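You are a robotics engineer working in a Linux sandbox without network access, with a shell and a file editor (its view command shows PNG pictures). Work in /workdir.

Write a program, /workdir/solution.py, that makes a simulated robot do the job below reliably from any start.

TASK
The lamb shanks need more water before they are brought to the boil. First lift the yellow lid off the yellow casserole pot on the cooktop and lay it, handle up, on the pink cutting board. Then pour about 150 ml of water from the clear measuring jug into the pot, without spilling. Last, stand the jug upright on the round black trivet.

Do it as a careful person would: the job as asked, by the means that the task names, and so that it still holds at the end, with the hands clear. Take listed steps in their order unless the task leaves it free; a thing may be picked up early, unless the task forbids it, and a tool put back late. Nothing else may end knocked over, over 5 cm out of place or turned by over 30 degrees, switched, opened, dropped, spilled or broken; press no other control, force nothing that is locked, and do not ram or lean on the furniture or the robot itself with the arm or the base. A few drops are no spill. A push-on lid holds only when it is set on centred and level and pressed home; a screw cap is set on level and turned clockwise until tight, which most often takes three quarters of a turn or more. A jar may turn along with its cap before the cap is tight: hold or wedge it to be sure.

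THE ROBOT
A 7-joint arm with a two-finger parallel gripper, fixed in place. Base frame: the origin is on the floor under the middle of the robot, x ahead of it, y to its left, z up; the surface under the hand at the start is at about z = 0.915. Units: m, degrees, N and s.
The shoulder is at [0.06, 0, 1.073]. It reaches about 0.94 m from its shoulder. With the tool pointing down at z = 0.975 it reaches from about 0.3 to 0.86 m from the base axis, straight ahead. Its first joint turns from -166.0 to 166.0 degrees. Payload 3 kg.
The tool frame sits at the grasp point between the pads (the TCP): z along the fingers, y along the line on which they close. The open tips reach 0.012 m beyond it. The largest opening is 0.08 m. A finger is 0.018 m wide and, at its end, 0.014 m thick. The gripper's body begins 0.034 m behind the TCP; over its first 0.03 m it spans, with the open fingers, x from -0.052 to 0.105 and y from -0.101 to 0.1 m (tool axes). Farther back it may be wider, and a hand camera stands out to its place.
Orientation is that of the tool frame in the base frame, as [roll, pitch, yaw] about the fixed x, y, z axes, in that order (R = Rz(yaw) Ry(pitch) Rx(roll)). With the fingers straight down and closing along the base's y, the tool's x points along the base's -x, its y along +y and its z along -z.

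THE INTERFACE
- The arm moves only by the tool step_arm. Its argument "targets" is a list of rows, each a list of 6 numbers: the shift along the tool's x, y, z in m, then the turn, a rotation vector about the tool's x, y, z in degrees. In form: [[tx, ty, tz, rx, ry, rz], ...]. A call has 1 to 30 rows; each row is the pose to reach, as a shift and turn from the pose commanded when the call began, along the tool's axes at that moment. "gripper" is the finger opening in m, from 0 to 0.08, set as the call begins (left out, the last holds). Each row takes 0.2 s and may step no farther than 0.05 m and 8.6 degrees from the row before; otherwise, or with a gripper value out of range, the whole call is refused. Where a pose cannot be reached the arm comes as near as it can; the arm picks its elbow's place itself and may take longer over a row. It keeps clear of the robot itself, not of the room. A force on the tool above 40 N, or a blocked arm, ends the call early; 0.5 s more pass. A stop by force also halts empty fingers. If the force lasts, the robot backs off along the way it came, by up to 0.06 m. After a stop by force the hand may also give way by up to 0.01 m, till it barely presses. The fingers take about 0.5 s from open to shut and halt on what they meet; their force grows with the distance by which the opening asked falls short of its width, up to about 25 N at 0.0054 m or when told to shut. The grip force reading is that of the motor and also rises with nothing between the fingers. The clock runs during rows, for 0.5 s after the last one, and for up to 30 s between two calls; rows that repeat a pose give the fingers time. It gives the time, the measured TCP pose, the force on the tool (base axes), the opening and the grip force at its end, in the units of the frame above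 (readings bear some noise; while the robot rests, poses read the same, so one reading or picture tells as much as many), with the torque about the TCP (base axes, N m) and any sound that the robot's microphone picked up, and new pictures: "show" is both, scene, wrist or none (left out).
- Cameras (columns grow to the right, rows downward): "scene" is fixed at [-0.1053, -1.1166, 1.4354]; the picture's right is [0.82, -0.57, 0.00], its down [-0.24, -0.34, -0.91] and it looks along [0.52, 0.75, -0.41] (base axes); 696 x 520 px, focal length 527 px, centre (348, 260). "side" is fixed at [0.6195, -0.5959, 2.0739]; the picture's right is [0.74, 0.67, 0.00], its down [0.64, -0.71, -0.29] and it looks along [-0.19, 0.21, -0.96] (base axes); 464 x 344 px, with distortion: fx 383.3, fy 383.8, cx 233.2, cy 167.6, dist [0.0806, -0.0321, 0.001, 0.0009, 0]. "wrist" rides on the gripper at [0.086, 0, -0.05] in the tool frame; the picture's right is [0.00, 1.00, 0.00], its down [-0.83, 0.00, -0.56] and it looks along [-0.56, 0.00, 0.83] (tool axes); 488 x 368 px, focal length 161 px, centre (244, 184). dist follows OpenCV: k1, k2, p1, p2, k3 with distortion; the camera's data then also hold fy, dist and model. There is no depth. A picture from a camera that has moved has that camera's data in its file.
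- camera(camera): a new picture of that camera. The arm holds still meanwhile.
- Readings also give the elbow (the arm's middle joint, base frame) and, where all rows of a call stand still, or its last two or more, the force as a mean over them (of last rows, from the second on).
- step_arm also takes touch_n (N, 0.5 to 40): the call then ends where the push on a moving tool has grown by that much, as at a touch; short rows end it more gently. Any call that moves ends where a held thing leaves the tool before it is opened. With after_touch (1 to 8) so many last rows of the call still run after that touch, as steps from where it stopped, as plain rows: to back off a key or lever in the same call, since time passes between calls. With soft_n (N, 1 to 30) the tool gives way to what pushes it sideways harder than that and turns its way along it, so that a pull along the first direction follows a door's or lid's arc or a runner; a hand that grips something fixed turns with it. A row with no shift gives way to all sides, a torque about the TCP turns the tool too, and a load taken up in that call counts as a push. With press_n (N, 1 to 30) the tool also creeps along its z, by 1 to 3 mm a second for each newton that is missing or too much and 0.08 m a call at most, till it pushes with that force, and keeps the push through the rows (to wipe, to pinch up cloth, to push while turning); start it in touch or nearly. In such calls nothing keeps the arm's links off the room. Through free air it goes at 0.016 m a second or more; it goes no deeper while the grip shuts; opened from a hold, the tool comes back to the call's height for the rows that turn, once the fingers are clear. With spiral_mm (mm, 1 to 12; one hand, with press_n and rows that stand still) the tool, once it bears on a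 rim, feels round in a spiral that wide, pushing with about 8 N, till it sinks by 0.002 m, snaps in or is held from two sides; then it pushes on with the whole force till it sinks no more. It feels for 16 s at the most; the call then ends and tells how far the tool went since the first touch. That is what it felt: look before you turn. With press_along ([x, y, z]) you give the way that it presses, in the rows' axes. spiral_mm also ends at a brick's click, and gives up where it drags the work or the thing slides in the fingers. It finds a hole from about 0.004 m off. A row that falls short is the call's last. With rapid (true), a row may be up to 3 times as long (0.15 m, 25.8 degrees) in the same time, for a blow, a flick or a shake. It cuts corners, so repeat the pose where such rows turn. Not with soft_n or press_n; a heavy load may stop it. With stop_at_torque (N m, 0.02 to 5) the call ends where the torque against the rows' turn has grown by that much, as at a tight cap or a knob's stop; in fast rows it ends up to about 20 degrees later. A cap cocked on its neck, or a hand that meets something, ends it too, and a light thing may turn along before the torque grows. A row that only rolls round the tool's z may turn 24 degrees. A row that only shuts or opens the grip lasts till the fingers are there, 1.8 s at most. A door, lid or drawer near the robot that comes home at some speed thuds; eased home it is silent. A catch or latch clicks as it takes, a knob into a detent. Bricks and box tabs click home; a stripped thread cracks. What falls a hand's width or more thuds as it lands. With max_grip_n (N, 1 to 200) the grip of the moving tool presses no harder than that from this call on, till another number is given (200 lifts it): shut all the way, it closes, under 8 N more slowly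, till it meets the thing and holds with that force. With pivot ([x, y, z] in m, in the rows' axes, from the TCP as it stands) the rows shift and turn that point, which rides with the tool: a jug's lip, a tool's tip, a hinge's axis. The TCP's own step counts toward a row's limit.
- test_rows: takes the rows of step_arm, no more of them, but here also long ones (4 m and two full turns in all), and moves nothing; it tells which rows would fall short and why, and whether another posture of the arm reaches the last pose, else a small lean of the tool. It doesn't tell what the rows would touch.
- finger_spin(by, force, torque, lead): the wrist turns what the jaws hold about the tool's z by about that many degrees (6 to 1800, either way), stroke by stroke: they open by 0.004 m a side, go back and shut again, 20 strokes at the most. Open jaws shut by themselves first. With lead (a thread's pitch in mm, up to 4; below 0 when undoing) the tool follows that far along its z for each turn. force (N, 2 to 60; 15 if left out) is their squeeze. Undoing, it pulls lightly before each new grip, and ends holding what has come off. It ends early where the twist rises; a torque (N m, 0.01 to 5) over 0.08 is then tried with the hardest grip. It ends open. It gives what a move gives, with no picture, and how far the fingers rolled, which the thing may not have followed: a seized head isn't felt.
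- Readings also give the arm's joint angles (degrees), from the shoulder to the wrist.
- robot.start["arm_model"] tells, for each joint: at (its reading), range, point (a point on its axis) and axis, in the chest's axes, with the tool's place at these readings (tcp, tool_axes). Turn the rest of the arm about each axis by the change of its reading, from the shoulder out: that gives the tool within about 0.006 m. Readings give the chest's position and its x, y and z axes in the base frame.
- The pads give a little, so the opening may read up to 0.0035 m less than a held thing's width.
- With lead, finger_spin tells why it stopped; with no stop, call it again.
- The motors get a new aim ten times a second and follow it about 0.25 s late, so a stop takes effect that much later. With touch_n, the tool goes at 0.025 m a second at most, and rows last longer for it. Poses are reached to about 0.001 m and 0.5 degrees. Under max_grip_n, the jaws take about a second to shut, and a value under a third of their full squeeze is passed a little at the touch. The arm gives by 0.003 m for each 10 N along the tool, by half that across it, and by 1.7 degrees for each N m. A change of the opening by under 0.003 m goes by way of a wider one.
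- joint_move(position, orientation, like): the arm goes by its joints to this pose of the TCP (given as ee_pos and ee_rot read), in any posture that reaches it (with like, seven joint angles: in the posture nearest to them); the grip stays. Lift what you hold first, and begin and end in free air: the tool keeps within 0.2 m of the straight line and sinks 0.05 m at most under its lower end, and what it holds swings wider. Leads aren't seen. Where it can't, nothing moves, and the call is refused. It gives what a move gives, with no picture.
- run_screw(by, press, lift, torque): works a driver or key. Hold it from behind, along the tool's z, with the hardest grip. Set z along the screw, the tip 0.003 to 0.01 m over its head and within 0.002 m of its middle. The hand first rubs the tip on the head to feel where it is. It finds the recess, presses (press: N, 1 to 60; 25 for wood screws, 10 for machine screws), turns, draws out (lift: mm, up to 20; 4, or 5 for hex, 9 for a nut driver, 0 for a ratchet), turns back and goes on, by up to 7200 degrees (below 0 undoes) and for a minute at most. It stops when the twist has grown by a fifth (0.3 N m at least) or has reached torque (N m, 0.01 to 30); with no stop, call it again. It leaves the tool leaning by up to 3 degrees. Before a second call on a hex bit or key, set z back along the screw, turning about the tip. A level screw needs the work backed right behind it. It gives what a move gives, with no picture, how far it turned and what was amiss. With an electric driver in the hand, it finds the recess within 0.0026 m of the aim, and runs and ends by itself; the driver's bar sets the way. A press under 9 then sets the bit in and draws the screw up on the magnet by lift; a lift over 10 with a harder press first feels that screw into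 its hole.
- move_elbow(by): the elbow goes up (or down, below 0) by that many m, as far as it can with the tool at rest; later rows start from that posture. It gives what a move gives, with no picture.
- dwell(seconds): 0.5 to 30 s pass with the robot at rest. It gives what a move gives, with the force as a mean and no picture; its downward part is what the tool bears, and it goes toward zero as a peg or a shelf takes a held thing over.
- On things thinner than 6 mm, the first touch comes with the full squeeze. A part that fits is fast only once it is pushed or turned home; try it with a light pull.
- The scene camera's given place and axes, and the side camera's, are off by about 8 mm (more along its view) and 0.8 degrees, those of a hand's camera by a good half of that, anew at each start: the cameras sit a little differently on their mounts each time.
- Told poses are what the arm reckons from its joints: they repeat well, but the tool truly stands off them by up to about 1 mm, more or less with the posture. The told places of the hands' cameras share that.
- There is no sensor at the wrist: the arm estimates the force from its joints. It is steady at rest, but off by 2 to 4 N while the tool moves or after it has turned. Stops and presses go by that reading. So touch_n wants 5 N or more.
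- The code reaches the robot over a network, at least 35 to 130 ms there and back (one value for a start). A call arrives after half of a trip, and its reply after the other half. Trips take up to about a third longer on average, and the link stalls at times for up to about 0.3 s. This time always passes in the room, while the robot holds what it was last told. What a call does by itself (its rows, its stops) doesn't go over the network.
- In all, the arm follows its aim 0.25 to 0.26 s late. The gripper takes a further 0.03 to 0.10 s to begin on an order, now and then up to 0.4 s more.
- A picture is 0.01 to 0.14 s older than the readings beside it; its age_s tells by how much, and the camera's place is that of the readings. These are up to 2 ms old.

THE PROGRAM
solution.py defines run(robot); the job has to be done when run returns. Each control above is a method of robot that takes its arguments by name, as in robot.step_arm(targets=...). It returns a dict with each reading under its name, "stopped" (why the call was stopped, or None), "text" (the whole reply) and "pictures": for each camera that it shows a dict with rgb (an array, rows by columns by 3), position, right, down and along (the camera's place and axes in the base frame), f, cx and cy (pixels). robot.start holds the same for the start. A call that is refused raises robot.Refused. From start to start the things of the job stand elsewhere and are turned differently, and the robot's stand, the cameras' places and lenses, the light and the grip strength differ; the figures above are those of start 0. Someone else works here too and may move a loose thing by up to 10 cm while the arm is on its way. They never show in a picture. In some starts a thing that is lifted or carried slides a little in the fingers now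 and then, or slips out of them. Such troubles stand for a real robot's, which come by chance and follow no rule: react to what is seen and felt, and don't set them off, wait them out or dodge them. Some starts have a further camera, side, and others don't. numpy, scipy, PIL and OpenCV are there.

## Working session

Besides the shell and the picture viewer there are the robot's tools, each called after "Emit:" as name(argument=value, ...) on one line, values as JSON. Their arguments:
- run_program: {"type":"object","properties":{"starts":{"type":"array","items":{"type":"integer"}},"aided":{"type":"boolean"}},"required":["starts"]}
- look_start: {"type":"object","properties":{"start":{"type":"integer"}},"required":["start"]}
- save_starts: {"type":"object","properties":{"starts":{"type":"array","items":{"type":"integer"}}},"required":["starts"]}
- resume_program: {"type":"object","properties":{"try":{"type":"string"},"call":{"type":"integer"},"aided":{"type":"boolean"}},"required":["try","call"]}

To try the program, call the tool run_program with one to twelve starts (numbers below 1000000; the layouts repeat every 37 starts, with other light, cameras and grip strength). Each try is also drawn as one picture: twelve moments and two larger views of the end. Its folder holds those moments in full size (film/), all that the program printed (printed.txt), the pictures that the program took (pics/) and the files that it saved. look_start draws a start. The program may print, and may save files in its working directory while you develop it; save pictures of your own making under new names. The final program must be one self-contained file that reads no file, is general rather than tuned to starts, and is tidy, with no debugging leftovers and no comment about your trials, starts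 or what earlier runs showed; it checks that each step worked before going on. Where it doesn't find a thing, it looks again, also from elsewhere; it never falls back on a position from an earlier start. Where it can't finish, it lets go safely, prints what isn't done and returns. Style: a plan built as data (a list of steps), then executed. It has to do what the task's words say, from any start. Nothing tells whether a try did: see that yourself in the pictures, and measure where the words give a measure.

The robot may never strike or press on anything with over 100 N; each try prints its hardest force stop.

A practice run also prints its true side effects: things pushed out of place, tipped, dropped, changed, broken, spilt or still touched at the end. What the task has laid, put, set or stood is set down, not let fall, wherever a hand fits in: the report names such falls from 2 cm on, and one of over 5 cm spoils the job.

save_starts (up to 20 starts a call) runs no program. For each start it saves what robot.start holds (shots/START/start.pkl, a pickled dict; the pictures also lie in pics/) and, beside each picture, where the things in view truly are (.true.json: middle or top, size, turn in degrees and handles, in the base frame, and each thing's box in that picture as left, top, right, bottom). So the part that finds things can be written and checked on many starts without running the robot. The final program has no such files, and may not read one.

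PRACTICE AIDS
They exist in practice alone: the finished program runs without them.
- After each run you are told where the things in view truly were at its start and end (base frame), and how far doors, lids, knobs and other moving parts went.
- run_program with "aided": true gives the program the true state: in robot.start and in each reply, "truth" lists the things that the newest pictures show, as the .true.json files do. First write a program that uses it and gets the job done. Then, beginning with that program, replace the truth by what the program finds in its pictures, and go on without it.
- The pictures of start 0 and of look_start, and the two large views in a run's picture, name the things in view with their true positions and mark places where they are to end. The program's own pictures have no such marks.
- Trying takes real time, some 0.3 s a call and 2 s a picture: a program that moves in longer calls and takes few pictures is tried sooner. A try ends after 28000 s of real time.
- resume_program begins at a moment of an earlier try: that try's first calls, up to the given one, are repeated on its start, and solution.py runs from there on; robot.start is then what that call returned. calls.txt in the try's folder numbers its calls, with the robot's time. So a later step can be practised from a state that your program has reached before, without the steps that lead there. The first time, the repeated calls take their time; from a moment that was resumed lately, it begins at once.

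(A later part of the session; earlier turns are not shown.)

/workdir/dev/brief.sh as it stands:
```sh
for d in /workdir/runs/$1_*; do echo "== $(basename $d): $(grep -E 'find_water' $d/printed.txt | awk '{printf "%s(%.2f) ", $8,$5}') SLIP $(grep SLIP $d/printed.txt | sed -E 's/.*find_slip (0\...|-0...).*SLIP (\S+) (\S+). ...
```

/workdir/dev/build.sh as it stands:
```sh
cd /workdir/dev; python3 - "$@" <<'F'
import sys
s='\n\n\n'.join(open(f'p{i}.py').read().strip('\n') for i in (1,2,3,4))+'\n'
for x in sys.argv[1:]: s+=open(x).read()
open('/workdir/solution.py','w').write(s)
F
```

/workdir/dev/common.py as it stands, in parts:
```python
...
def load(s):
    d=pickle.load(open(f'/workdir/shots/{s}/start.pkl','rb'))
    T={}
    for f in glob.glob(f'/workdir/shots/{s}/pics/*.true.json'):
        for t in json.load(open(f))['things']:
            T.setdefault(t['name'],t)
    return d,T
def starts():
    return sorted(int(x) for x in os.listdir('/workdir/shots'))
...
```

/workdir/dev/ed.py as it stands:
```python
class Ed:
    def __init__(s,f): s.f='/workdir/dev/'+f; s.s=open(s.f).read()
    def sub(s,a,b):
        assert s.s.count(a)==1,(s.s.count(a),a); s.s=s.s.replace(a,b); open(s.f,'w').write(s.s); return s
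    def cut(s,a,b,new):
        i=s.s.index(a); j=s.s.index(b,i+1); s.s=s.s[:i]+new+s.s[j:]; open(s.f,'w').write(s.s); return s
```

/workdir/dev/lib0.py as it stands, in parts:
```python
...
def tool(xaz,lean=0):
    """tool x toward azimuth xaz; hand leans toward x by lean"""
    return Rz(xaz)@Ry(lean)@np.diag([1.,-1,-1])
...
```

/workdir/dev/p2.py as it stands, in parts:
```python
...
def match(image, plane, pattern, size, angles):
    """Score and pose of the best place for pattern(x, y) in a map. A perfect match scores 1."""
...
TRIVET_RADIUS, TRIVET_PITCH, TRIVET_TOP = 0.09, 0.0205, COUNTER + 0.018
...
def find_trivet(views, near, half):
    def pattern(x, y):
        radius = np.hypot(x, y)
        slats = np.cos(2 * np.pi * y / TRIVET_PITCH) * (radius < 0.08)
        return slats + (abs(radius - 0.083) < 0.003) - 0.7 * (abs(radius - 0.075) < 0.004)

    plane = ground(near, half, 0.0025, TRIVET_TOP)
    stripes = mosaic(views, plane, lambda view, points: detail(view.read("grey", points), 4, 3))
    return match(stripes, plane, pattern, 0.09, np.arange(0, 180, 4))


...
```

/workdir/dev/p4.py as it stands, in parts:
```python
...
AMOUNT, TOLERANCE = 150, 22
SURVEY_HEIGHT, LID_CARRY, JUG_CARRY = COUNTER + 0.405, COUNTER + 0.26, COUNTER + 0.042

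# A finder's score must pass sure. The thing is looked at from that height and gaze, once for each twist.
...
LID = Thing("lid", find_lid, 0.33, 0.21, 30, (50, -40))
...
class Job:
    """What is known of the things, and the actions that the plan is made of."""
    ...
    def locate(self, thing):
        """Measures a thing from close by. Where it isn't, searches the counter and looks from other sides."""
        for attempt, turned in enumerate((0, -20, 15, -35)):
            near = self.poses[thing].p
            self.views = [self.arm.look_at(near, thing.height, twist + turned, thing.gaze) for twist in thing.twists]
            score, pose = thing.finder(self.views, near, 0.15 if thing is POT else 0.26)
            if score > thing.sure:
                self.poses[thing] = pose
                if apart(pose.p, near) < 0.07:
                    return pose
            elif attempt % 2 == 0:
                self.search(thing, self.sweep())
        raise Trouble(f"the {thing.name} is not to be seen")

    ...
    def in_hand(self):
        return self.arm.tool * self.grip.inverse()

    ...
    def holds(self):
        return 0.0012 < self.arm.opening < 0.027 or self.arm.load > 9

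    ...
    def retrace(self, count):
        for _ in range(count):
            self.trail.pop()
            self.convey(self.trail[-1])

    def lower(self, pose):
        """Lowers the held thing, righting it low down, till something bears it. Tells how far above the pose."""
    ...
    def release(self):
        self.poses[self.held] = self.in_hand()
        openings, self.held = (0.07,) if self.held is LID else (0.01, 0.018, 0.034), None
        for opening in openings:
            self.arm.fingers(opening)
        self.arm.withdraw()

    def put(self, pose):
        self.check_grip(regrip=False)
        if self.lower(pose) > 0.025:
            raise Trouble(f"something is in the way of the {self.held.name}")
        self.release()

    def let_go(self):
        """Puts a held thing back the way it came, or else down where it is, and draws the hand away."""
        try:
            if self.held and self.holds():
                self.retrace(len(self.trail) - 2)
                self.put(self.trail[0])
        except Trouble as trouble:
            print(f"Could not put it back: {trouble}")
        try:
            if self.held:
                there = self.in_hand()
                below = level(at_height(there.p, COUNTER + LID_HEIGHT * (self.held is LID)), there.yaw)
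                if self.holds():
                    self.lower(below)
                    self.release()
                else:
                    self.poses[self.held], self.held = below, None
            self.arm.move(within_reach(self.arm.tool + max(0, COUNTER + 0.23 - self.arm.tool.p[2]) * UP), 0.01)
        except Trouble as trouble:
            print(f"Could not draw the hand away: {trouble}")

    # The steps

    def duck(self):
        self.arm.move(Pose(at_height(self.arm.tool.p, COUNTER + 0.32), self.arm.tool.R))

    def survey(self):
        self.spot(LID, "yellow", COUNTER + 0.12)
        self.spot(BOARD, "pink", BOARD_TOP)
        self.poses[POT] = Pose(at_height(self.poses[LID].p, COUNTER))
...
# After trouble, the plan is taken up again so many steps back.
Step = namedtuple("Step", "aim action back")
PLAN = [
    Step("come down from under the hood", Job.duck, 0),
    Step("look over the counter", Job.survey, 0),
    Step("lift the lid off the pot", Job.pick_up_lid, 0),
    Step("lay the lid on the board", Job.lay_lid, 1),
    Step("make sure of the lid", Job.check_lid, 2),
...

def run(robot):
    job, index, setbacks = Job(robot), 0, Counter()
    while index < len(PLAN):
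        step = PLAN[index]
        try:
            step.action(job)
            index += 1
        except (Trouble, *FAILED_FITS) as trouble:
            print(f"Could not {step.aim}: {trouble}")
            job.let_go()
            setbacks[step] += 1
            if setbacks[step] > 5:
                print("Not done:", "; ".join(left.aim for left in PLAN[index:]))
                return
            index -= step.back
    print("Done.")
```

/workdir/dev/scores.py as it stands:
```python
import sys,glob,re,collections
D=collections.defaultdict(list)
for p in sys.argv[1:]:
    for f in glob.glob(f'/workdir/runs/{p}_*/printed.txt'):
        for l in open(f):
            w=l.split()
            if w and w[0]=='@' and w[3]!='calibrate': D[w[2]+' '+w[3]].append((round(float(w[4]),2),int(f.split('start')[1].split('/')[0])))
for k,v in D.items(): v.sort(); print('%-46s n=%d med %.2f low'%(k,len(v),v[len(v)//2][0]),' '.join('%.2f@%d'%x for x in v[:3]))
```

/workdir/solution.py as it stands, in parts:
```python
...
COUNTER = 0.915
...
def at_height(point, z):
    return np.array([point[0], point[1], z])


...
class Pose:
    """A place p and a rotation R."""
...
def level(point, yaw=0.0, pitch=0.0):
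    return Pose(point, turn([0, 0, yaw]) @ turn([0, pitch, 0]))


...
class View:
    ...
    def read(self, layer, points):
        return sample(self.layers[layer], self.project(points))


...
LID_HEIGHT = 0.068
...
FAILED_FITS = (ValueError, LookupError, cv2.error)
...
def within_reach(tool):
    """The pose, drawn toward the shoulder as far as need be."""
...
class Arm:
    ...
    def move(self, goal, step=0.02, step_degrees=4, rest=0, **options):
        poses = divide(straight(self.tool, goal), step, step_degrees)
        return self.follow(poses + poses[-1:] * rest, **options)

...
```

Emit:
run_program(starts=[113,114,115,116,118,125], aided=true)

```text
start 113: the program ran to its end; ended at 404 s after 216 calls; force stops 0; side effects: water jug tipped; spilled 153 ml or g; water jug is still touched; something was spilt; picture: runs/039_start113/film.png
truly, at the start (base frame, m): casserole lid middle [0.778, 0.341, 1.06], turned -119.0 degrees; pink cutting board middle [0.891, -0.011, 0.922], turned 9.0 degrees; measuring jug middle [0.37, 0.095, 0.987], turned -90.0 degrees; casserole pot middle [0.771, 0.384, 0.97], turned -105.0 degrees; trivet top [0.369, -0.133, 0.933], turned -5.0 degrees
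truly, at the end (base frame, m): casserole lid middle [0.88, -0.015, 0.966], turned 130.0 degrees; pink cutting board middle [0.891, -0.011, 0.922], turned 9.0 degrees; measuring jug middle [0.584, 0.32, 1.213], turned -125.0 degrees; casserole pot middle [0.771, 0.384, 0.97], turned -105.0 degrees; trivet top [0.369, -0.133, 0.933], turned -5.0 degrees; onion wedge middle [0.712, 0.435, 0.97], turned 71.0 degrees; onion wedge middle [0.765, 0.43, 0.981], turned -149.0 degrees; lamb shank middle [0.794, 0.341, 0.952], turned 76.0 degrees; lamb shank middle [0.789, 0.461, 0.956], turned 162.0 degrees; front right burner knob middle [0.374, 0.32, 0.848], turned to 0.0 degrees (shut 0.0, open 190.0)
truly, parts that move: back right burner knob turns from 0 (shut) to 190 (open) degrees: 0 at the start, 0 to 0 on the way, 0 at the end; front right burner knob turns from 0 (shut) to 190 (open) degrees: 0 at the start, 0 to 0 on the way, 0 at the end; top kitchen unit drawer slides from 0 (shut) to 635 (open) mm: 0 at the start, 0 to 0 on the way, 0 at the end; second kitchen unit drawer slides from 0 (shut) to 635 (open) mm: 0 at the start, 0 to 0 on the way, 0 at the end; oven dial turns from 0 (shut) to 240 (open) degrees: 0 at the start, 0 to 0 on the way, 0 at the end

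start 114: the program ran to its end; ended at 343 s after 188 calls; force stops 0; side effects: water jug tipped; spilled 148 ml or g; water jug is still touched; something was spilt; picture: runs/039_start114/film.png
truly, at the start (base frame, m): casserole lid middle [0.45, 0.579, 1.06], turned -74.0 degrees; pink cutting board middle [0.781, 0.385, 0.922], turned -153.0 degrees; measuring jug middle [0.436, 0.171, 0.987], turned 165.0 degrees; casserole pot middle [0.415, 0.604, 0.97], turned -60.0 degrees; trivet top [0.544, -0.076, 0.933], turned -14.0 degrees
truly, at the end (base frame, m): casserole lid middle [0.771, 0.377, 0.966], turned -92.0 degrees; pink cutting board middle [0.781, 0.385, 0.922], turned -153.0 degrees; measuring jug middle [0.267, 0.447, 1.213], turned -69.0 degrees; casserole pot middle [0.415, 0.604, 0.97], turned -60.0 degrees; trivet top [0.544, -0.076, 0.933], turned -14.0 degrees; onion wedge middle [0.364, 0.554, 0.969], turned 89.0 degrees; lamb shank middle [0.401, 0.554, 0.952], turned -56.0 degrees; onion wedge middle [0.378, 0.633, 0.981], turned -104.0 degrees; lamb shank middle [0.462, 0.591, 0.952], turned 121.0 degrees; lamb shank middle [0.373, 0.671, 0.956], turned -153.0 degrees; front right burner knob middle [0.179, 0.278, 0.848], turned to 0.0 degrees (shut 0.0, open 190.0); back right burner knob middle [0.109, 0.349, 0.848], turned to 0.0 degrees (shut 0.0, open 190.0)
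truly, parts that move: front right burner knob turns from 0 (shut) to 190 (open) degrees: 0 at the start, 0 to 0 on the way, 0 at the end; back right burner knob turns from 0 (shut) to 190 (open) degrees: 0 at the start, 0 to 0 on the way, 0 at the end; top kitchen unit drawer slides from 0 (shut) to 635 (open) mm: 0 at the start, 0 to 0 on the way, 0 at the end; second kitchen unit drawer slides from 0 (shut) to 635 (open) mm: 0 at the start, 0 to 0 on the way, 0 at the end; oven dial turns from 0 (shut) to 240 (open) degrees: 0 at the start, 0 to 0 on the way, 0 at the end

start 115: the program ran to its end; ended at 348 s after 181 calls; force stops 0; side effects: water jug tipped; spilled 153 ml or g; water jug is still touched; something was spilt; picture: runs/039_start115/film.png
truly, at the start (base frame, m): casserole lid middle [0.728, -0.159, 1.06], turned -119.0 degrees; pink cutting board middle [0.696, -0.45, 0.922], turned 76.0 degrees; measuring jug middle [0.349, -0.412, 0.987], turned 160.0 degrees; casserole pot middle [0.721, -0.117, 0.97], turned -105.0 degrees; trivet top [0.305, -0.647, 0.933], turned 143.0 degrees
truly, at the end (base frame, m): casserole lid middle [0.694, -0.451, 0.966], turned 176.0 degrees; pink cutting board middle [0.696, -0.45, 0.922], turned 76.0 degrees; measuring jug middle [0.503, -0.021, 1.213], turned -116.0 degrees; casserole pot middle [0.721, -0.117, 0.97], turned -105.0 degrees; trivet top [0.305, -0.647, 0.933], turned 143.0 degrees; onion wedge middle [0.662, -0.065, 0.97], turned 71.0 degrees; onion wedge middle [0.715, -0.07, 0.981], turned -149.0 degrees; lamb shank middle [0.676, -0.142, 0.952], turned -101.0 degrees; lamb shank middle [0.739, -0.04, 0.956], turned 162.0 degrees; lamb shank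 middle [0.744, -0.159, 0.952], turned 76.0 degrees; back right burner knob middle [0.324, -0.08, 0.848], turned to 0.0 degrees (shut 0.0, open 190.0); front right burner knob middle [0.324, -0.18, 0.848], turned to 0.0 degrees (shut 0.0, open 190.0)
truly, parts that move: front right burner knob turns from 0 (shut) to 190 (open) degrees: 0 at the start, 0 to 0 on the way, 0 at the end; back right burner knob turns from 0 (shut) to 190 (open) degrees: 0 at the start, 0 to 0 on the way, 0 at the end; top kitchen unit drawer slides from 0 (shut) to 635 (open) mm: 0 at the start, 0 to 0 on the way, 0 at the end; oven dial turns from 0 (shut) to 240 (open) degrees: 0 at the start, 0 to 0 on the way, 0 at the end; back left burner knob turns from 0 (shut) to 190 (open) degrees: 0 at the start, 0 to 0 on the way, 0 at the end

start 116: the program ran to its end; ended at 357 s after 188 calls; force stops 0; side effects: water jug tipped; spilled 149 ml or g; water jug is still touched; something was spilt; picture: runs/039_start116/film.png
truly, at the start (base frame, m): casserole lid middle [0.678, -0.159, 1.06], turned -119.0 degrees; pink cutting board middle [0.71, -0.552, 0.922], turned -93.0 degrees; measuring jug middle [0.264, -0.352, 0.987], turned -17.0 degrees; casserole pot middle [0.671, -0.116, 0.97], turned -105.0 degrees; trivet top [0.266, -0.658, 0.933], turned -13.0 degrees
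truly, at the end (base frame, m): casserole lid middle [0.706, -0.553, 0.966], turned -52.0 degrees; pink cutting board middle [0.71, -0.552, 0.922], turned -93.0 degrees; measuring jug middle [0.453, -0.018, 1.212], turned -118.0 degrees; casserole pot middle [0.671, -0.116, 0.97], turned -105.0 degrees; trivet top [0.266, -0.658, 0.933], turned -13.0 degrees; onion wedge middle [0.612, -0.065, 0.97], turned 71.0 degrees; lamb shank middle [0.626, -0.142, 0.952], turned -101.0 degrees; lamb shank middle [0.694, -0.159, 0.952], turned 76.0 degrees; back right burner knob middle [0.274, -0.08, 0.848], turned to 0.0 degrees (shut 0.0, open 190.0); front right burner knob middle [0.274, -0.18, 0.848], turned to 0.0 degrees (shut 0.0, open 190.0)
truly, parts that move: front right burner knob turns from 0 (shut) to 190 (open) degrees: 0 at the start, 0 to 0 on the way, 0 at the end; back right burner knob turns from 0 (shut) to 190 (open) degrees: 0 at the start, 0 to 0 on the way, 0 at the end; top kitchen unit drawer slides from 0 (shut) to 635 (open) mm: 0 at the start, 0 to 0 on the way, 0 at the end; oven dial turns from 0 (shut) to 240 (open) degrees: 0 at the start, 0 to 0 on the way, 0 at the end

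start 118: the program ran to its end; ended at 388 s after 206 calls; force stops 0; side effects: water jug tipped; spilled 152 ml or g; water jug is still touched; something was spilt; picture: runs/039_start118/film.png
truly, at the start (base frame, m): casserole lid middle [0.45, 0.579, 1.06], turned -74.0 degrees; pink cutting board middle [0.782, 0.443, 0.922], turned 140.0 degrees; measuring jug middle [0.576, 0.128, 0.987], turned 45.0 degrees; casserole pot middle [0.415, 0.604, 0.97], turned -60.0 degrees; trivet top [0.637, -0.152, 0.933], turned 20.0 degrees; onion wedge middle [0.364, 0.554, 0.969], turned 89.0 degrees; onion wedge middle [0.338, 0.599, 0.97], turned 117.0 degrees; lamb shank middle [0.401, 0.554, 0.952], turned -56.0 degrees
truly, at the end (base frame, m): casserole lid middle [0.755, 0.412, 0.966], turned -151.0 degrees; pink cutting board middle [0.782, 0.443, 0.922], turned 140.0 degrees; measuring jug middle [0.267, 0.447, 1.213], turned -69.0 degrees; casserole pot middle [0.415, 0.604, 0.97], turned -60.0 degrees; trivet top [0.637, -0.152, 0.933], turned 20.0 degrees; onion wedge middle [0.364, 0.554, 0.969], turned 89.0 degrees; lamb shank middle [0.401, 0.554, 0.952], turned -56.0 degrees; onion wedge middle [0.378, 0.633, 0.981], turned -104.0 degrees; lamb shank middle [0.462, 0.591, 0.952], turned 121.0 degrees; lamb shank middle [0.373, 0.671, 0.956], turned -153.0 degrees; front right burner knob middle [0.179, 0.278, 0.848], turned to 0.0 degrees (shut 0.0, open 190.0); back right burner knob middle [0.109, 0.349, 0.848], turned to 0.0 degrees (shut 0.0, open 190.0)
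truly, parts that move: front right burner knob turns from 0 (shut) to 190 (open) degrees: 0 at the start, 0 to 0 on the way, 0 at the end; back right burner knob turns from 0 (shut) to 190 (open) degrees: 0 at the start, 0 to 0 on the way, 0 at the end; top kitchen unit drawer slides from 0 (shut) to 635 (open) mm: 0 at the start, 0 to 0 on the way, 0 at the end; oven dial turns from 0 (shut) to 240 (open) degrees: 0 at the start, 0 to 0 on the way, 0 at the end

start 125: the program ran to its end; ended at 489 s after 265 calls; force stops 0; side effects: water jug tipped; spilled 147 ml or g; water jug is still touched; something was spilt; picture: runs/039_start125/film.png
truly, at the start (base frame, m): casserole lid middle [0.209, 0.728, 1.06], turned -29.0 degrees; pink cutting board middle [0.539, 0.722, 0.922], turned -115.0 degrees; measuring jug middle [0.373, 0.461, 0.987], turned -174.0 degrees; casserole pot middle [0.166, 0.721, 0.97], turned -15.0 degrees; trivet top [0.744, 0.388, 0.933], turned 81.0 degrees; onion wedge middle [0.115, 0.662, 0.97], turned 162.0 degrees; onion wedge middle [0.166, 0.649, 0.969], turned 134.0 degrees; lamb shank middle [0.192, 0.676, 0.952], turned -11.0 degrees
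truly, at the end (base frame, m): casserole lid middle [0.538, 0.72, 0.966], turned -156.0 degrees; pink cutting board middle [0.539, 0.722, 0.922], turned -115.0 degrees; measuring jug middle [0.077, 0.501, 1.212], turned -23.0 degrees; casserole pot middle [0.166, 0.721, 0.97], turned -15.0 degrees; trivet top [0.744, 0.388, 0.933], turned 81.0 degrees; onion wedge middle [0.12, 0.715, 0.981], turned -58.0 degrees; lamb shank middle [0.089, 0.739, 0.956], turned -108.0 degrees; back right burner knob middle [0.13, 0.324, 0.848], turned to 0.0 degrees (shut 0.0, open 190.0)
truly, parts that move: back right burner knob turns from 0 (shut) to 190 (open) degrees: 0 at the start, 0 to 0 on the way, 0 at the end; front right burner knob turns from 0 (shut) to 190 (open) degrees: 0 at the start, 0 to 0 on the way, 0 at the end; top kitchen unit drawer slides from 0 (shut) to 635 (open) mm: 0 at the start, 0 to 0 on the way, 0 at the end; oven dial turns from 0 (shut) to 240 (open) degrees: 0 at the start, 0 to 0 on the way, 0 at the end
```

```bash
cd /workdir/dev && sh build.sh; sh brief.sh 039 | grep -v FORCED; python3 scores.py 039 | grep -E 'locate|gauge|take'
```

```text
== 039_start113: 300(0.57) 297(0.57) 303(0.51) 153(0.51) 141(0.51) 141(0.51)  SLIP 0.18:-4,10 0.19:-4,10 0.19:-4,6 0.18:0,4 0.46:0,0 0.48:-2,2 0.51:-2,-0 0.58:-2,0 0.57:-0,2 0.60:0,0 0.57:-2,0 0.51:-0,-0 0.52:-0,-0 0.54:-0,0 0.59:-0,-0 0.62:0,-0 0.62:0,0 
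Poured about 159 ml.
== 039_start114: 294(0.58) 303(0.40) 138(0.39) 138(0.48) 147(0.50)  SLIP 0.19:4,-2 0.19:2,0 0.22:10,-6 0.16:2,-2 0.51:-2,-0 0.53:-2,0 0.56:-0,0 0.54:-0,0 0.55:0,0 0.53:2,-0 0.55:2,-0 0.52:-0,-0 0.65:-0,0 0.48:2,0 0.52:0,0 
Poured about 156 ml.
== 039_start115: 300(0.53) 312(0.32) 165(0.38) 150(0.50) 150(0.50)  SLIP 0.30:0,0 0.29:0,0 0.30:-2,0 0.27:-2,-0 0.46:-2,0 0.56:-2,-0 0.55:-2,-0 0.49:-0,0 0.50:0,-0 0.49:2,2 0.50:-0,-0 0.48:-0,-0 0.57:2,0 0.54:-0,0 0.58:-0,-0 
Poured about 150 ml.
== 039_start116: 300(0.56) 294(0.46) 138(0.45) 144(0.51) 144(0.52)  SLIP 0.47:-0,0 0.43:-2,0 0.42:-0,-0 0.39:2,0 0.54:-0,-0 0.47:-2,0 0.47:0,2 0.46:0,0 0.41:-4,-2 0.43:6,2 0.42:2,2 0.45:-0,0 0.63:-0,0 0.56:0,0 0.52:-0,-0 
Poured about 156 ml.
== 039_start118: 303(0.57) 315(0.36) 309(0.39) 174(0.32) 153(0.51) 153(0.51)  SLIP 0.29:-2,-0 0.29:-2,-0 0.30:-2,0 0.27:-2,0 0.56:0,0 0.61:-0,0 0.62:-0,0 0.58:-0,0 0.59:0,0 0.56:2,-0 0.57:0,-0 0.55:4,0 0.62:0,0 0.50:8,2 0.60:0,-0 
Could not pick up the jug: the jug is not in the fingers
Could not draw the hand away: stopped in row 1: the held thing left the tool; the commanded pose is now the measured one
Poured about 150 ml.
== 039_start125: 297(0.53) 285(0.52) 291(0.51) 294(0.52) 303(0.46) 153(0.43) 138(0.47) 141(0.47) 138(0.49)  SLIP 0.05:-0,10 0.05:-0,10 0.12:8,-6 0.06:2,12 0.46:10,-0 0.39:16,2 0.39:16,2 0.52:-0,-0 0.49:-0,0 0.51:-0,0 0.52:-0,0 0.51:-2,-0 0.50:-0,-0 0.48:-2,-0 0.48:-0,0 0.49:2,0 0.61:0,0 0.46:14,-0 0.56:14,-0 0.56:2,0 
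Could not pick up the jug: the jug is not in the fingers
Could not draw the hand away: stopped in row 2: the held thing left the tool; the commanded pose is now the measured one
Could not pour the water into the pot: stopped in row 8: the held thing left the tool; the commanded pose is now the measured one
Could not pick up the jug: the jug has slid in the fingers
Poured about 159 ml.
Could not dump: the jug has slid in the fingers
pick_up_lid.locate find_lid                    n=13 med 0.51 low 0.47@125 0.48@125 0.49@118
pick_up_lid.take fit_lid                       n=12 med 0.48 low 0.43@116 0.44@116 0.44@125
check_lid.locate find_lid                      n=6 med 0.53 low 0.48@125 0.50@118 0.52@114
find_pot_and_trivet.locate find_pot            n=8 med 0.43 low 0.39@125 0.41@118 0.41@118
find_pot_and_trivet.locate find_trivet         n=6 med 0.81 low 0.77@115 0.80@116 0.81@114
pick_up_jug.locate find_jug                    n=31 med 0.65 low 0.50@125 0.53@115 0.55@125
pick_up_jug.gauge find_water                   n=30 med 0.51 low 0.32@115 0.32@118 0.36@118
pick_up_jug.take fit_jug                       n=30 med 0.58 low 0.48@114 0.50@125 0.51@116
check_jug.locate find_jug                      n=6 med 0.67 low 0.59@116 0.61@115 0.66@113
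check_jug.gauge find_water                     n=6 med 0.51 low 0.47@125 0.48@114 0.50@115
```

```bash
cd /workdir/dev && grep -B5 -A5 'not in the fingers' ../runs/039_start118/printed.txt | cut -c1-220; echo; grep -B5 -A5 'not in the fingers' ../runs/039_start125/printed.txt | cut -c1-220; echo;  grep -B5 -A3 'Could not pour the water into the pot: stopped' ../runs/039_start125/printed.txt | cut -c1-220
```

```text
@ 112 pick_up_jug.take fit_jug 0.6143 [0.2786 0.3723 0.9155] y-58.8 t0.0  0.0s
# 113 pick_up_jug.take t 195.1 [0.2796, 0.43, 1.0328] [-176.3, -0.1, 179.3] F [0.6, 0.9, 0.0] w 0.0284 0.0 q [48, -7, 15, 132, 0, 58, 64]   
# 114 pick_up_jug.take t 196.5 [0.2797, 0.43, 1.032] [-176.2, -0.2, 179.3] F [1.6, 0.9, -0.3] w 0.0028 40.2 q [48, -7, 15, 132, 0, 58, 63]   
# 115 pick_up_jug.take t 199.9 [0.2785, 0.3653, 1.0763] [157.2, -0.2, 179.0] F [0.8, -1.0, -4.6] w 0.0028 39.8 q [55, -30, 1, 154, 21, 39, 43]   
# 116 pick_up_jug.take t 201.5 [0.2779, 0.3642, 1.1108] [156.7, 0.2, 179.5] F [-0.4, -0.6, -0.6] w 0.0 28.9 q [54, -33, 1, 151, 19, 44, 44]   
Could not pick up the jug: the jug is not in the fingers
# 117 let_go t 202.3 [0.2779, 0.3642, 1.1106] [156.7, 0.2, 179.5] F [-0.9, 0.7, -0.1] w 0.0 28.8 q [54, -33, 2, 151, 19, 44, 44] stopped in row 1: the held thing left the tool; the commanded pose is now the measured one 
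Could not draw the hand away: stopped in row 1: the held thing left the tool; the commanded pose is now the measured one
# 118 pick_up_jug.locate t 204.3 [0.2324, 0.3871, 1.1382] [-179.9, -12.1, -165.4] F [0.1, -0.8, 0.4] w 0.0796 0.0 q [56, -19, 5, 128, 10, 80, 44]   
# 120 pick_up_jug.locate t 207.8 [0.3177, 0.3372, 1.1389] [-179.9, -11.9, -76.1] F [-1.3, 0.7, -0.3] w 0.0796 0.1 q [62, -19, -5, 128, -10, 80, -44]   
# 122 pick_up_jug.locate t 212.3 [0.3048, 0.4022, 1.1383] [179.8, -12.1, 47.1] F [-1.1, -0.7, 0.2] w 0.0796 0.0 q [83, -24, -21, 135, -14, 57, -158]   

@ 80 pick_up_jug.take fit_jug 0.5737 [0.3857 0.4614 0.9157] y5.7 t0.0  0.0s
# 81 pick_up_jug.take t 135.7 [0.3373, 0.4873, 1.0334] [-176.0, 0.0, -116.2] F [-2.1, -1.1, 1.6] w 0.0278 0.0 q [40, 5, 22, 119, -7, 57, 2]   
# 82 pick_up_jug.take t 137.1 [0.3374, 0.4871, 1.0335] [-176.1, 0.0, -116.3] F [-1.0, -1.8, 1.7] w 0.003 39.6 q [40, 5, 22, 119, -7, 57, 2]   
# 83 pick_up_jug.take t 140.4 [0.3947, 0.4591, 1.0766] [157.2, -0.1, -116.3] F [1.2, -0.9, -4.8] w 0.003 40.4 q [30, 7, 18, 109, 21, 72, -24]   
# 84 pick_up_jug.take t 142.0 [0.3949, 0.4587, 1.1104] [156.9, 0.1, -116.3] F [1.3, -0.7, -2.3] w 0.0 31.0 q [30, 6, 18, 106, 21, 76, -23]   
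Could not pick up the jug: the jug is not in the fingers
# 85 let_go t 142.8 [0.3947, 0.4586, 1.1109] [156.9, 0.1, -116.3] F [2.0, -0.9, 0.0] w 0.0 31.2 q [30, 6, 18, 106, 21, 76, -23] stopped in row 2: the held thing left the tool; the commanded pose is now the measured one  
Could not draw the hand away: stopped in row 2: the held thing left the tool; the commanded pose is now the measured one
# 86 pick_up_jug.locate t 145.5 [0.3494, 0.4787, 1.1379] [-179.9, -11.9, -174.5] F [-0.6, -2.7, -3.2] w 0.0796 0.0 q [36, 5, 21, 102, 8, 81, 49]   
# 88 pick_up_jug.locate t 149.1 [0.4239, 0.4252, 1.1378] [179.7, -12.0, -77.1] F [-1.5, 0.2, 1.9] w 0.0796 0.1 q [30, 5, 23, 102, -11, 82, -47]   
# 90 pick_up_jug.locate t 153.3 [0.4223, 0.4922, 1.1383] [-179.9, -12.3, 42.2] F [-1.7, 0.8, 1.2] w 0.0796 0.1 q [28, 2, 27, 109, -4, 57, -166]   

# 96 pick_up_jug.take t 165.1 [0.3296, 0.49, 1.0323] [-176.0, -0.3, -115.1] F [-0.4, -0.8, 0.9] w 0.003 40.0 q [35, 5, 28, 119, -8, 57, 2]   
# 97 pick_up_jug.take t 168.6 [0.3891, 0.462, 1.0756] [157.3, 0.3, -115.0] F [1.7, 0.8, -3.4] w 0.0028 40.2 q [26, 7, 23, 110, 20, 71, -24]   
# 98 pick_up_jug.take t 170.2 [0.389, 0.4627, 1.1106] [156.9, -0.4, -115.1] F [2.0, 0.5, -5.0] w 0.003 40.0 q [25, 6, 23, 106, 20, 76, -22]   
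@ 99 pick_up_jug.check_grip find_slip 0.4653 [0.3826 0.4647 0.9714] y9.8 t27.1 SLIP 10 -0 0.2s
# 100 pour.convey t 172.6 [0.2626, 0.3825, 1.1128] [156.8, -0.1, -122.2] F [2.8, 0.6, -1.0] w 0.0 30.9 q [27, -23, 23, 135, 33, 74, -21] stopped in row 8: the held thing left the tool; the commanded pose is now the measu
Could not pour the water into the pot: stopped in row 8: the held thing left the tool; the commanded pose is now the measured one
# 101 let_go t 173.9 [0.2632, 0.3823, 1.1446] [156.8, -0.2, -122.2] F [2.4, -0.2, -0.7] w 0.0 31.3 q [27, -24, 22, 131, 32, 78, -20]   
# 102 pick_up_jug.locate t 176.3 [0.2101, 0.4022, 1.1384] [-180.0, -12.0, -161.8] F [1.0, 0.1, -0.5] w 0.08 0.0 q [21, -24, 39, 126, 22, 84, 33]   
# 104 pick_up_jug.locate t 179.7 [0.2971, 0.3586, 1.1379] [-179.9, -11.9, -72.2] F [1.6, 0.1, 2.7] w 0.08 0.2 q [30, -21, 27, 127, 0, 79, -53]   
```

```bash
cd /workdir/dev && python3 - <<'E'
from ed import Ed
Ed('p4.py').cut('    def let_go(self):','    # The steps','''    def put_back(self):
        if self.held and self.holds():
            self.retrace(len(self.trail) - 2)
            self.put(self.trail[0])

    def put_down(self):
        if self.held:
            there = self.in_hand()
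            below = level(at_height(there.p, COUNTER + LID_HEIGHT * (self.held is LID)), there.yaw)
            if self.holds():
                self.lower(below)
                self.release()
            else:
                self.poses[self.held], self.held = below, None
                self.rise()

    def rise(self):
        if self.arm.tool.p[2] < CLEAR_HEIGHT:
            self.arm.move(within_reach(Pose(at_height(self.arm.tool.p, CLEAR_HEIGHT), self.arm.tool.R)), 0.01)

    def let_go(self):
        """Puts a held thing back the way it came, or else down where it is, and draws the hand away."""
        for step in RETREAT:
            attempt(step, self)

''').sub('''SURVEY_HEIGHT, LID_CARRY, JUG_CARRY = COUNTER + 0.405, COUNTER + 0.26, COUNTER + 0.042
''','''SURVEY_HEIGHT, CLEAR_HEIGHT = COUNTER + 0.405, COUNTER + 0.23
LID_CARRY, JUG_CARRY = COUNTER + 0.26, COUNTER + 0.042
''').sub('''        for attempt, turned in enumerate((0, -20, 15, -35)):''','''        for round_, turned in enumerate((0, -20, 15, -35)):'''.replace('round_','count')).sub('elif attempt % 2 == 0','elif count % 2 == 0')
e=Ed('p4.py'); i=e.s.index('\n\ndef run(robot):')
open(e.f,'w').write(e.s[:i]+'''RETREAT = [
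    Step("put it back", Job.put_back),
    Step("put it down", Job.put_down),
    Step("draw the hand away", Job.rise),
]


def attempt(step, job):
    """Carries a step out and tells whether it worked."""
    try:
        step.action(job)
    except (Trouble, *FAILED_FITS) as trouble:
        print(f"Could not {step.aim}: {trouble}")
        return False
    return True


def run(robot):
    job, index, setbacks = Job(robot), 0, Counter()
    while index < len(PLAN):
        step = PLAN[index]
        if attempt(step, job):
            index += 1
            continue
        job.let_go()
        setbacks[step] += 1
        if setbacks[step] > 5:
            print("Not done:", "; ".join(left.aim for left in PLAN[index:]))
            return
        index -= step.back
    print("Done.")
''')
import re
e=Ed('p4.py'); e.sub('namedtuple("Step", "aim action back")','namedtuple("Step", "aim action back", defaults=[0])')
s=re.sub(r'(Job\.\w+), 0\)',r'\1)',e.s); s=re.sub(r'(Job\.\w+), (\d)\)',r'\1, back=\2)',s); s=s.replace('come down from under the hood','come down clear of the hood')
open(e.f,'w').write(s)
E
sh build.sh; tail -75 ../solution.py; wc ../solution.py; awk 'length>120' ../solution.py; python3 -m pyflakes ../solution.py 2>&1 | head; python3 - <<'E'
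import ast,collections,re,sys
sys.path.insert(0,'/workdir/dev')
s=open('/workdir/solution.py').read()
c=collections.Counter(re.findall(r'[A-Za-z_]\w*',s)); t=ast.parse(s); names=set()
for n in ast.walk(t):
    if isinstance(n,(ast.FunctionDef,ast.ClassDef)): names.add(n.name)
    if isinstance(n,ast.Name) and isinstance(n.ctx,ast.Store): names.add(n.id)
    if isinstance(n,ast.Attribute) and isinstance(n.ctx,ast.Store): names.add(n.attr)
    if isinstance(n,ast.alias): names.add(n.asname or n.name)
print('unused',[n for n in names if c[n]<2])
from common import *
import numpy as np
A=np.array([np.r_[load(k)[0]['chest position'],load(k)[0]['ee_pos']] for k in starts()]); print(A.min(0),A.max(0))
E
```

```text
        self.gauge([self.arm.look()], self.in_hand())
        if not self.poured_enough(2 * TOLERANCE):
            raise Trouble("too little water has left the jug")

    def stand_jug(self):
        for _ in range(3):
            self.has_moved(TRIVET)
            goal = cheapest(jug_places(self.poses[TRIVET], self.grip, self.arm.tool))
            short = goal.p + 0.17 * unit(at_height(SHOULDER - goal.p, 0)) * ramp(apart(goal.p, SHOULDER), 0.35, 0.52)
            self.carry(level(at_height(short, JUG_CARRY), goal.yaw))
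            self.check_grip(regrip=False)
            if not self.has_moved(TRIVET):
                self.carry(goal + (JUG_CARRY - TRIVET_TOP) * UP)
                if not self.has_moved(TRIVET):
                    return self.put(goal)
        raise Trouble("the trivet does not stay put")

    def check_jug(self):
        jug = self.inspect_jug()
        if apart(jug.p, self.poses[TRIVET].p) > 0.05 or abs(jug.p[2] - TRIVET_TOP) > 0.009:
            raise Trouble("it does not stand on the trivet")
        if not self.poured_enough():
            raise Trouble("too little water has left the jug")
        print(f"Poured about {self.filling() - self.water:.0f} ml.")

    def clear_away(self):
        self.arm.swing(viewpoint(around(0.42, bearing(self.arm.tool.p), SURVEY_HEIGHT), 60, 25))


# After trouble, the plan is taken up again so many steps back.
Step = namedtuple("Step", "aim action back", defaults=[0])
PLAN = [
    Step("come down clear of the hood", Job.duck),
    Step("look over the counter", Job.survey),
    Step("lift the lid off the pot", Job.pick_up_lid),
    Step("lay the lid on the board", Job.lay_lid, back=1),
    Step("make sure of the lid", Job.check_lid, back=2),
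    Step("find the open pot and the trivet", Job.find_pot_and_trivet),
    Step("pick up the jug", Job.pick_up_jug),
    Step("pour the water into the pot", Job.pour, back=1),
    Step("stand the jug on the trivet", Job.stand_jug, back=2),
    Step("make sure of the jug and the amount", Job.check_jug, back=3),
    Step("take the hand clear", Job.clear_away),
]
RETREAT = [
    Step("put it back", Job.put_back),
    Step("put it down", Job.put_down),
    Step("draw the hand away", Job.rise),
]


def attempt(step, job):
    """Carries a step out and tells whether it worked."""
    try:
        step.action(job)
    except (Trouble, *FAILED_FITS) as trouble:
        print(f"Could not {step.aim}: {trouble}")
        return False
    return True


def run(robot):
    job, index, setbacks = Job(robot), 0, Counter()
    while index < len(PLAN):
        step = PLAN[index]
        if attempt(step, job):
            index += 1
            continue
        job.let_go()
        setbacks[step] += 1
        if setbacks[step] > 5:
            print("Not done:", "; ".join(left.aim for left in PLAN[index:]))
            return
        index -= step.back
    print("Done.")
 1204  6239 52530 ../solution.py
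python3.13: No module named pyflakes
unused ['__call__', '__mul__', '__add__', 'TRIVET_RADIUS', 'run']
[-2.0000e-04 -2.0000e-04  1.0728e+00  5.2400e-02 -5.4620e-01  1.2553e+00] [3.0000e-04 3.0000e-04 1.0732e+00 5.4060e-01 5.0300e-01 1.3644e+00]
```

```bash
cd /workdir/dev && python3 - <<'E'
from ed import Ed
Ed('p2.py').sub('return match(stripes, plane, pattern, 0.09,','return match(stripes, plane, pattern, TRIVET_RADIUS,')
Ed('p4.py').sub('''                self.lower(below)
                self.release()
''','''                try:
                    self.lower(below)
                finally:
                    self.release()
''')
E
sh build.sh; python3 -c "
import sys; sys.path.insert(0,'/workdir'); import solution; print(len(solution.PLAN))"; grep -n -E 'pickle|open\(|truth' ../solution.py
```

```text
11
```

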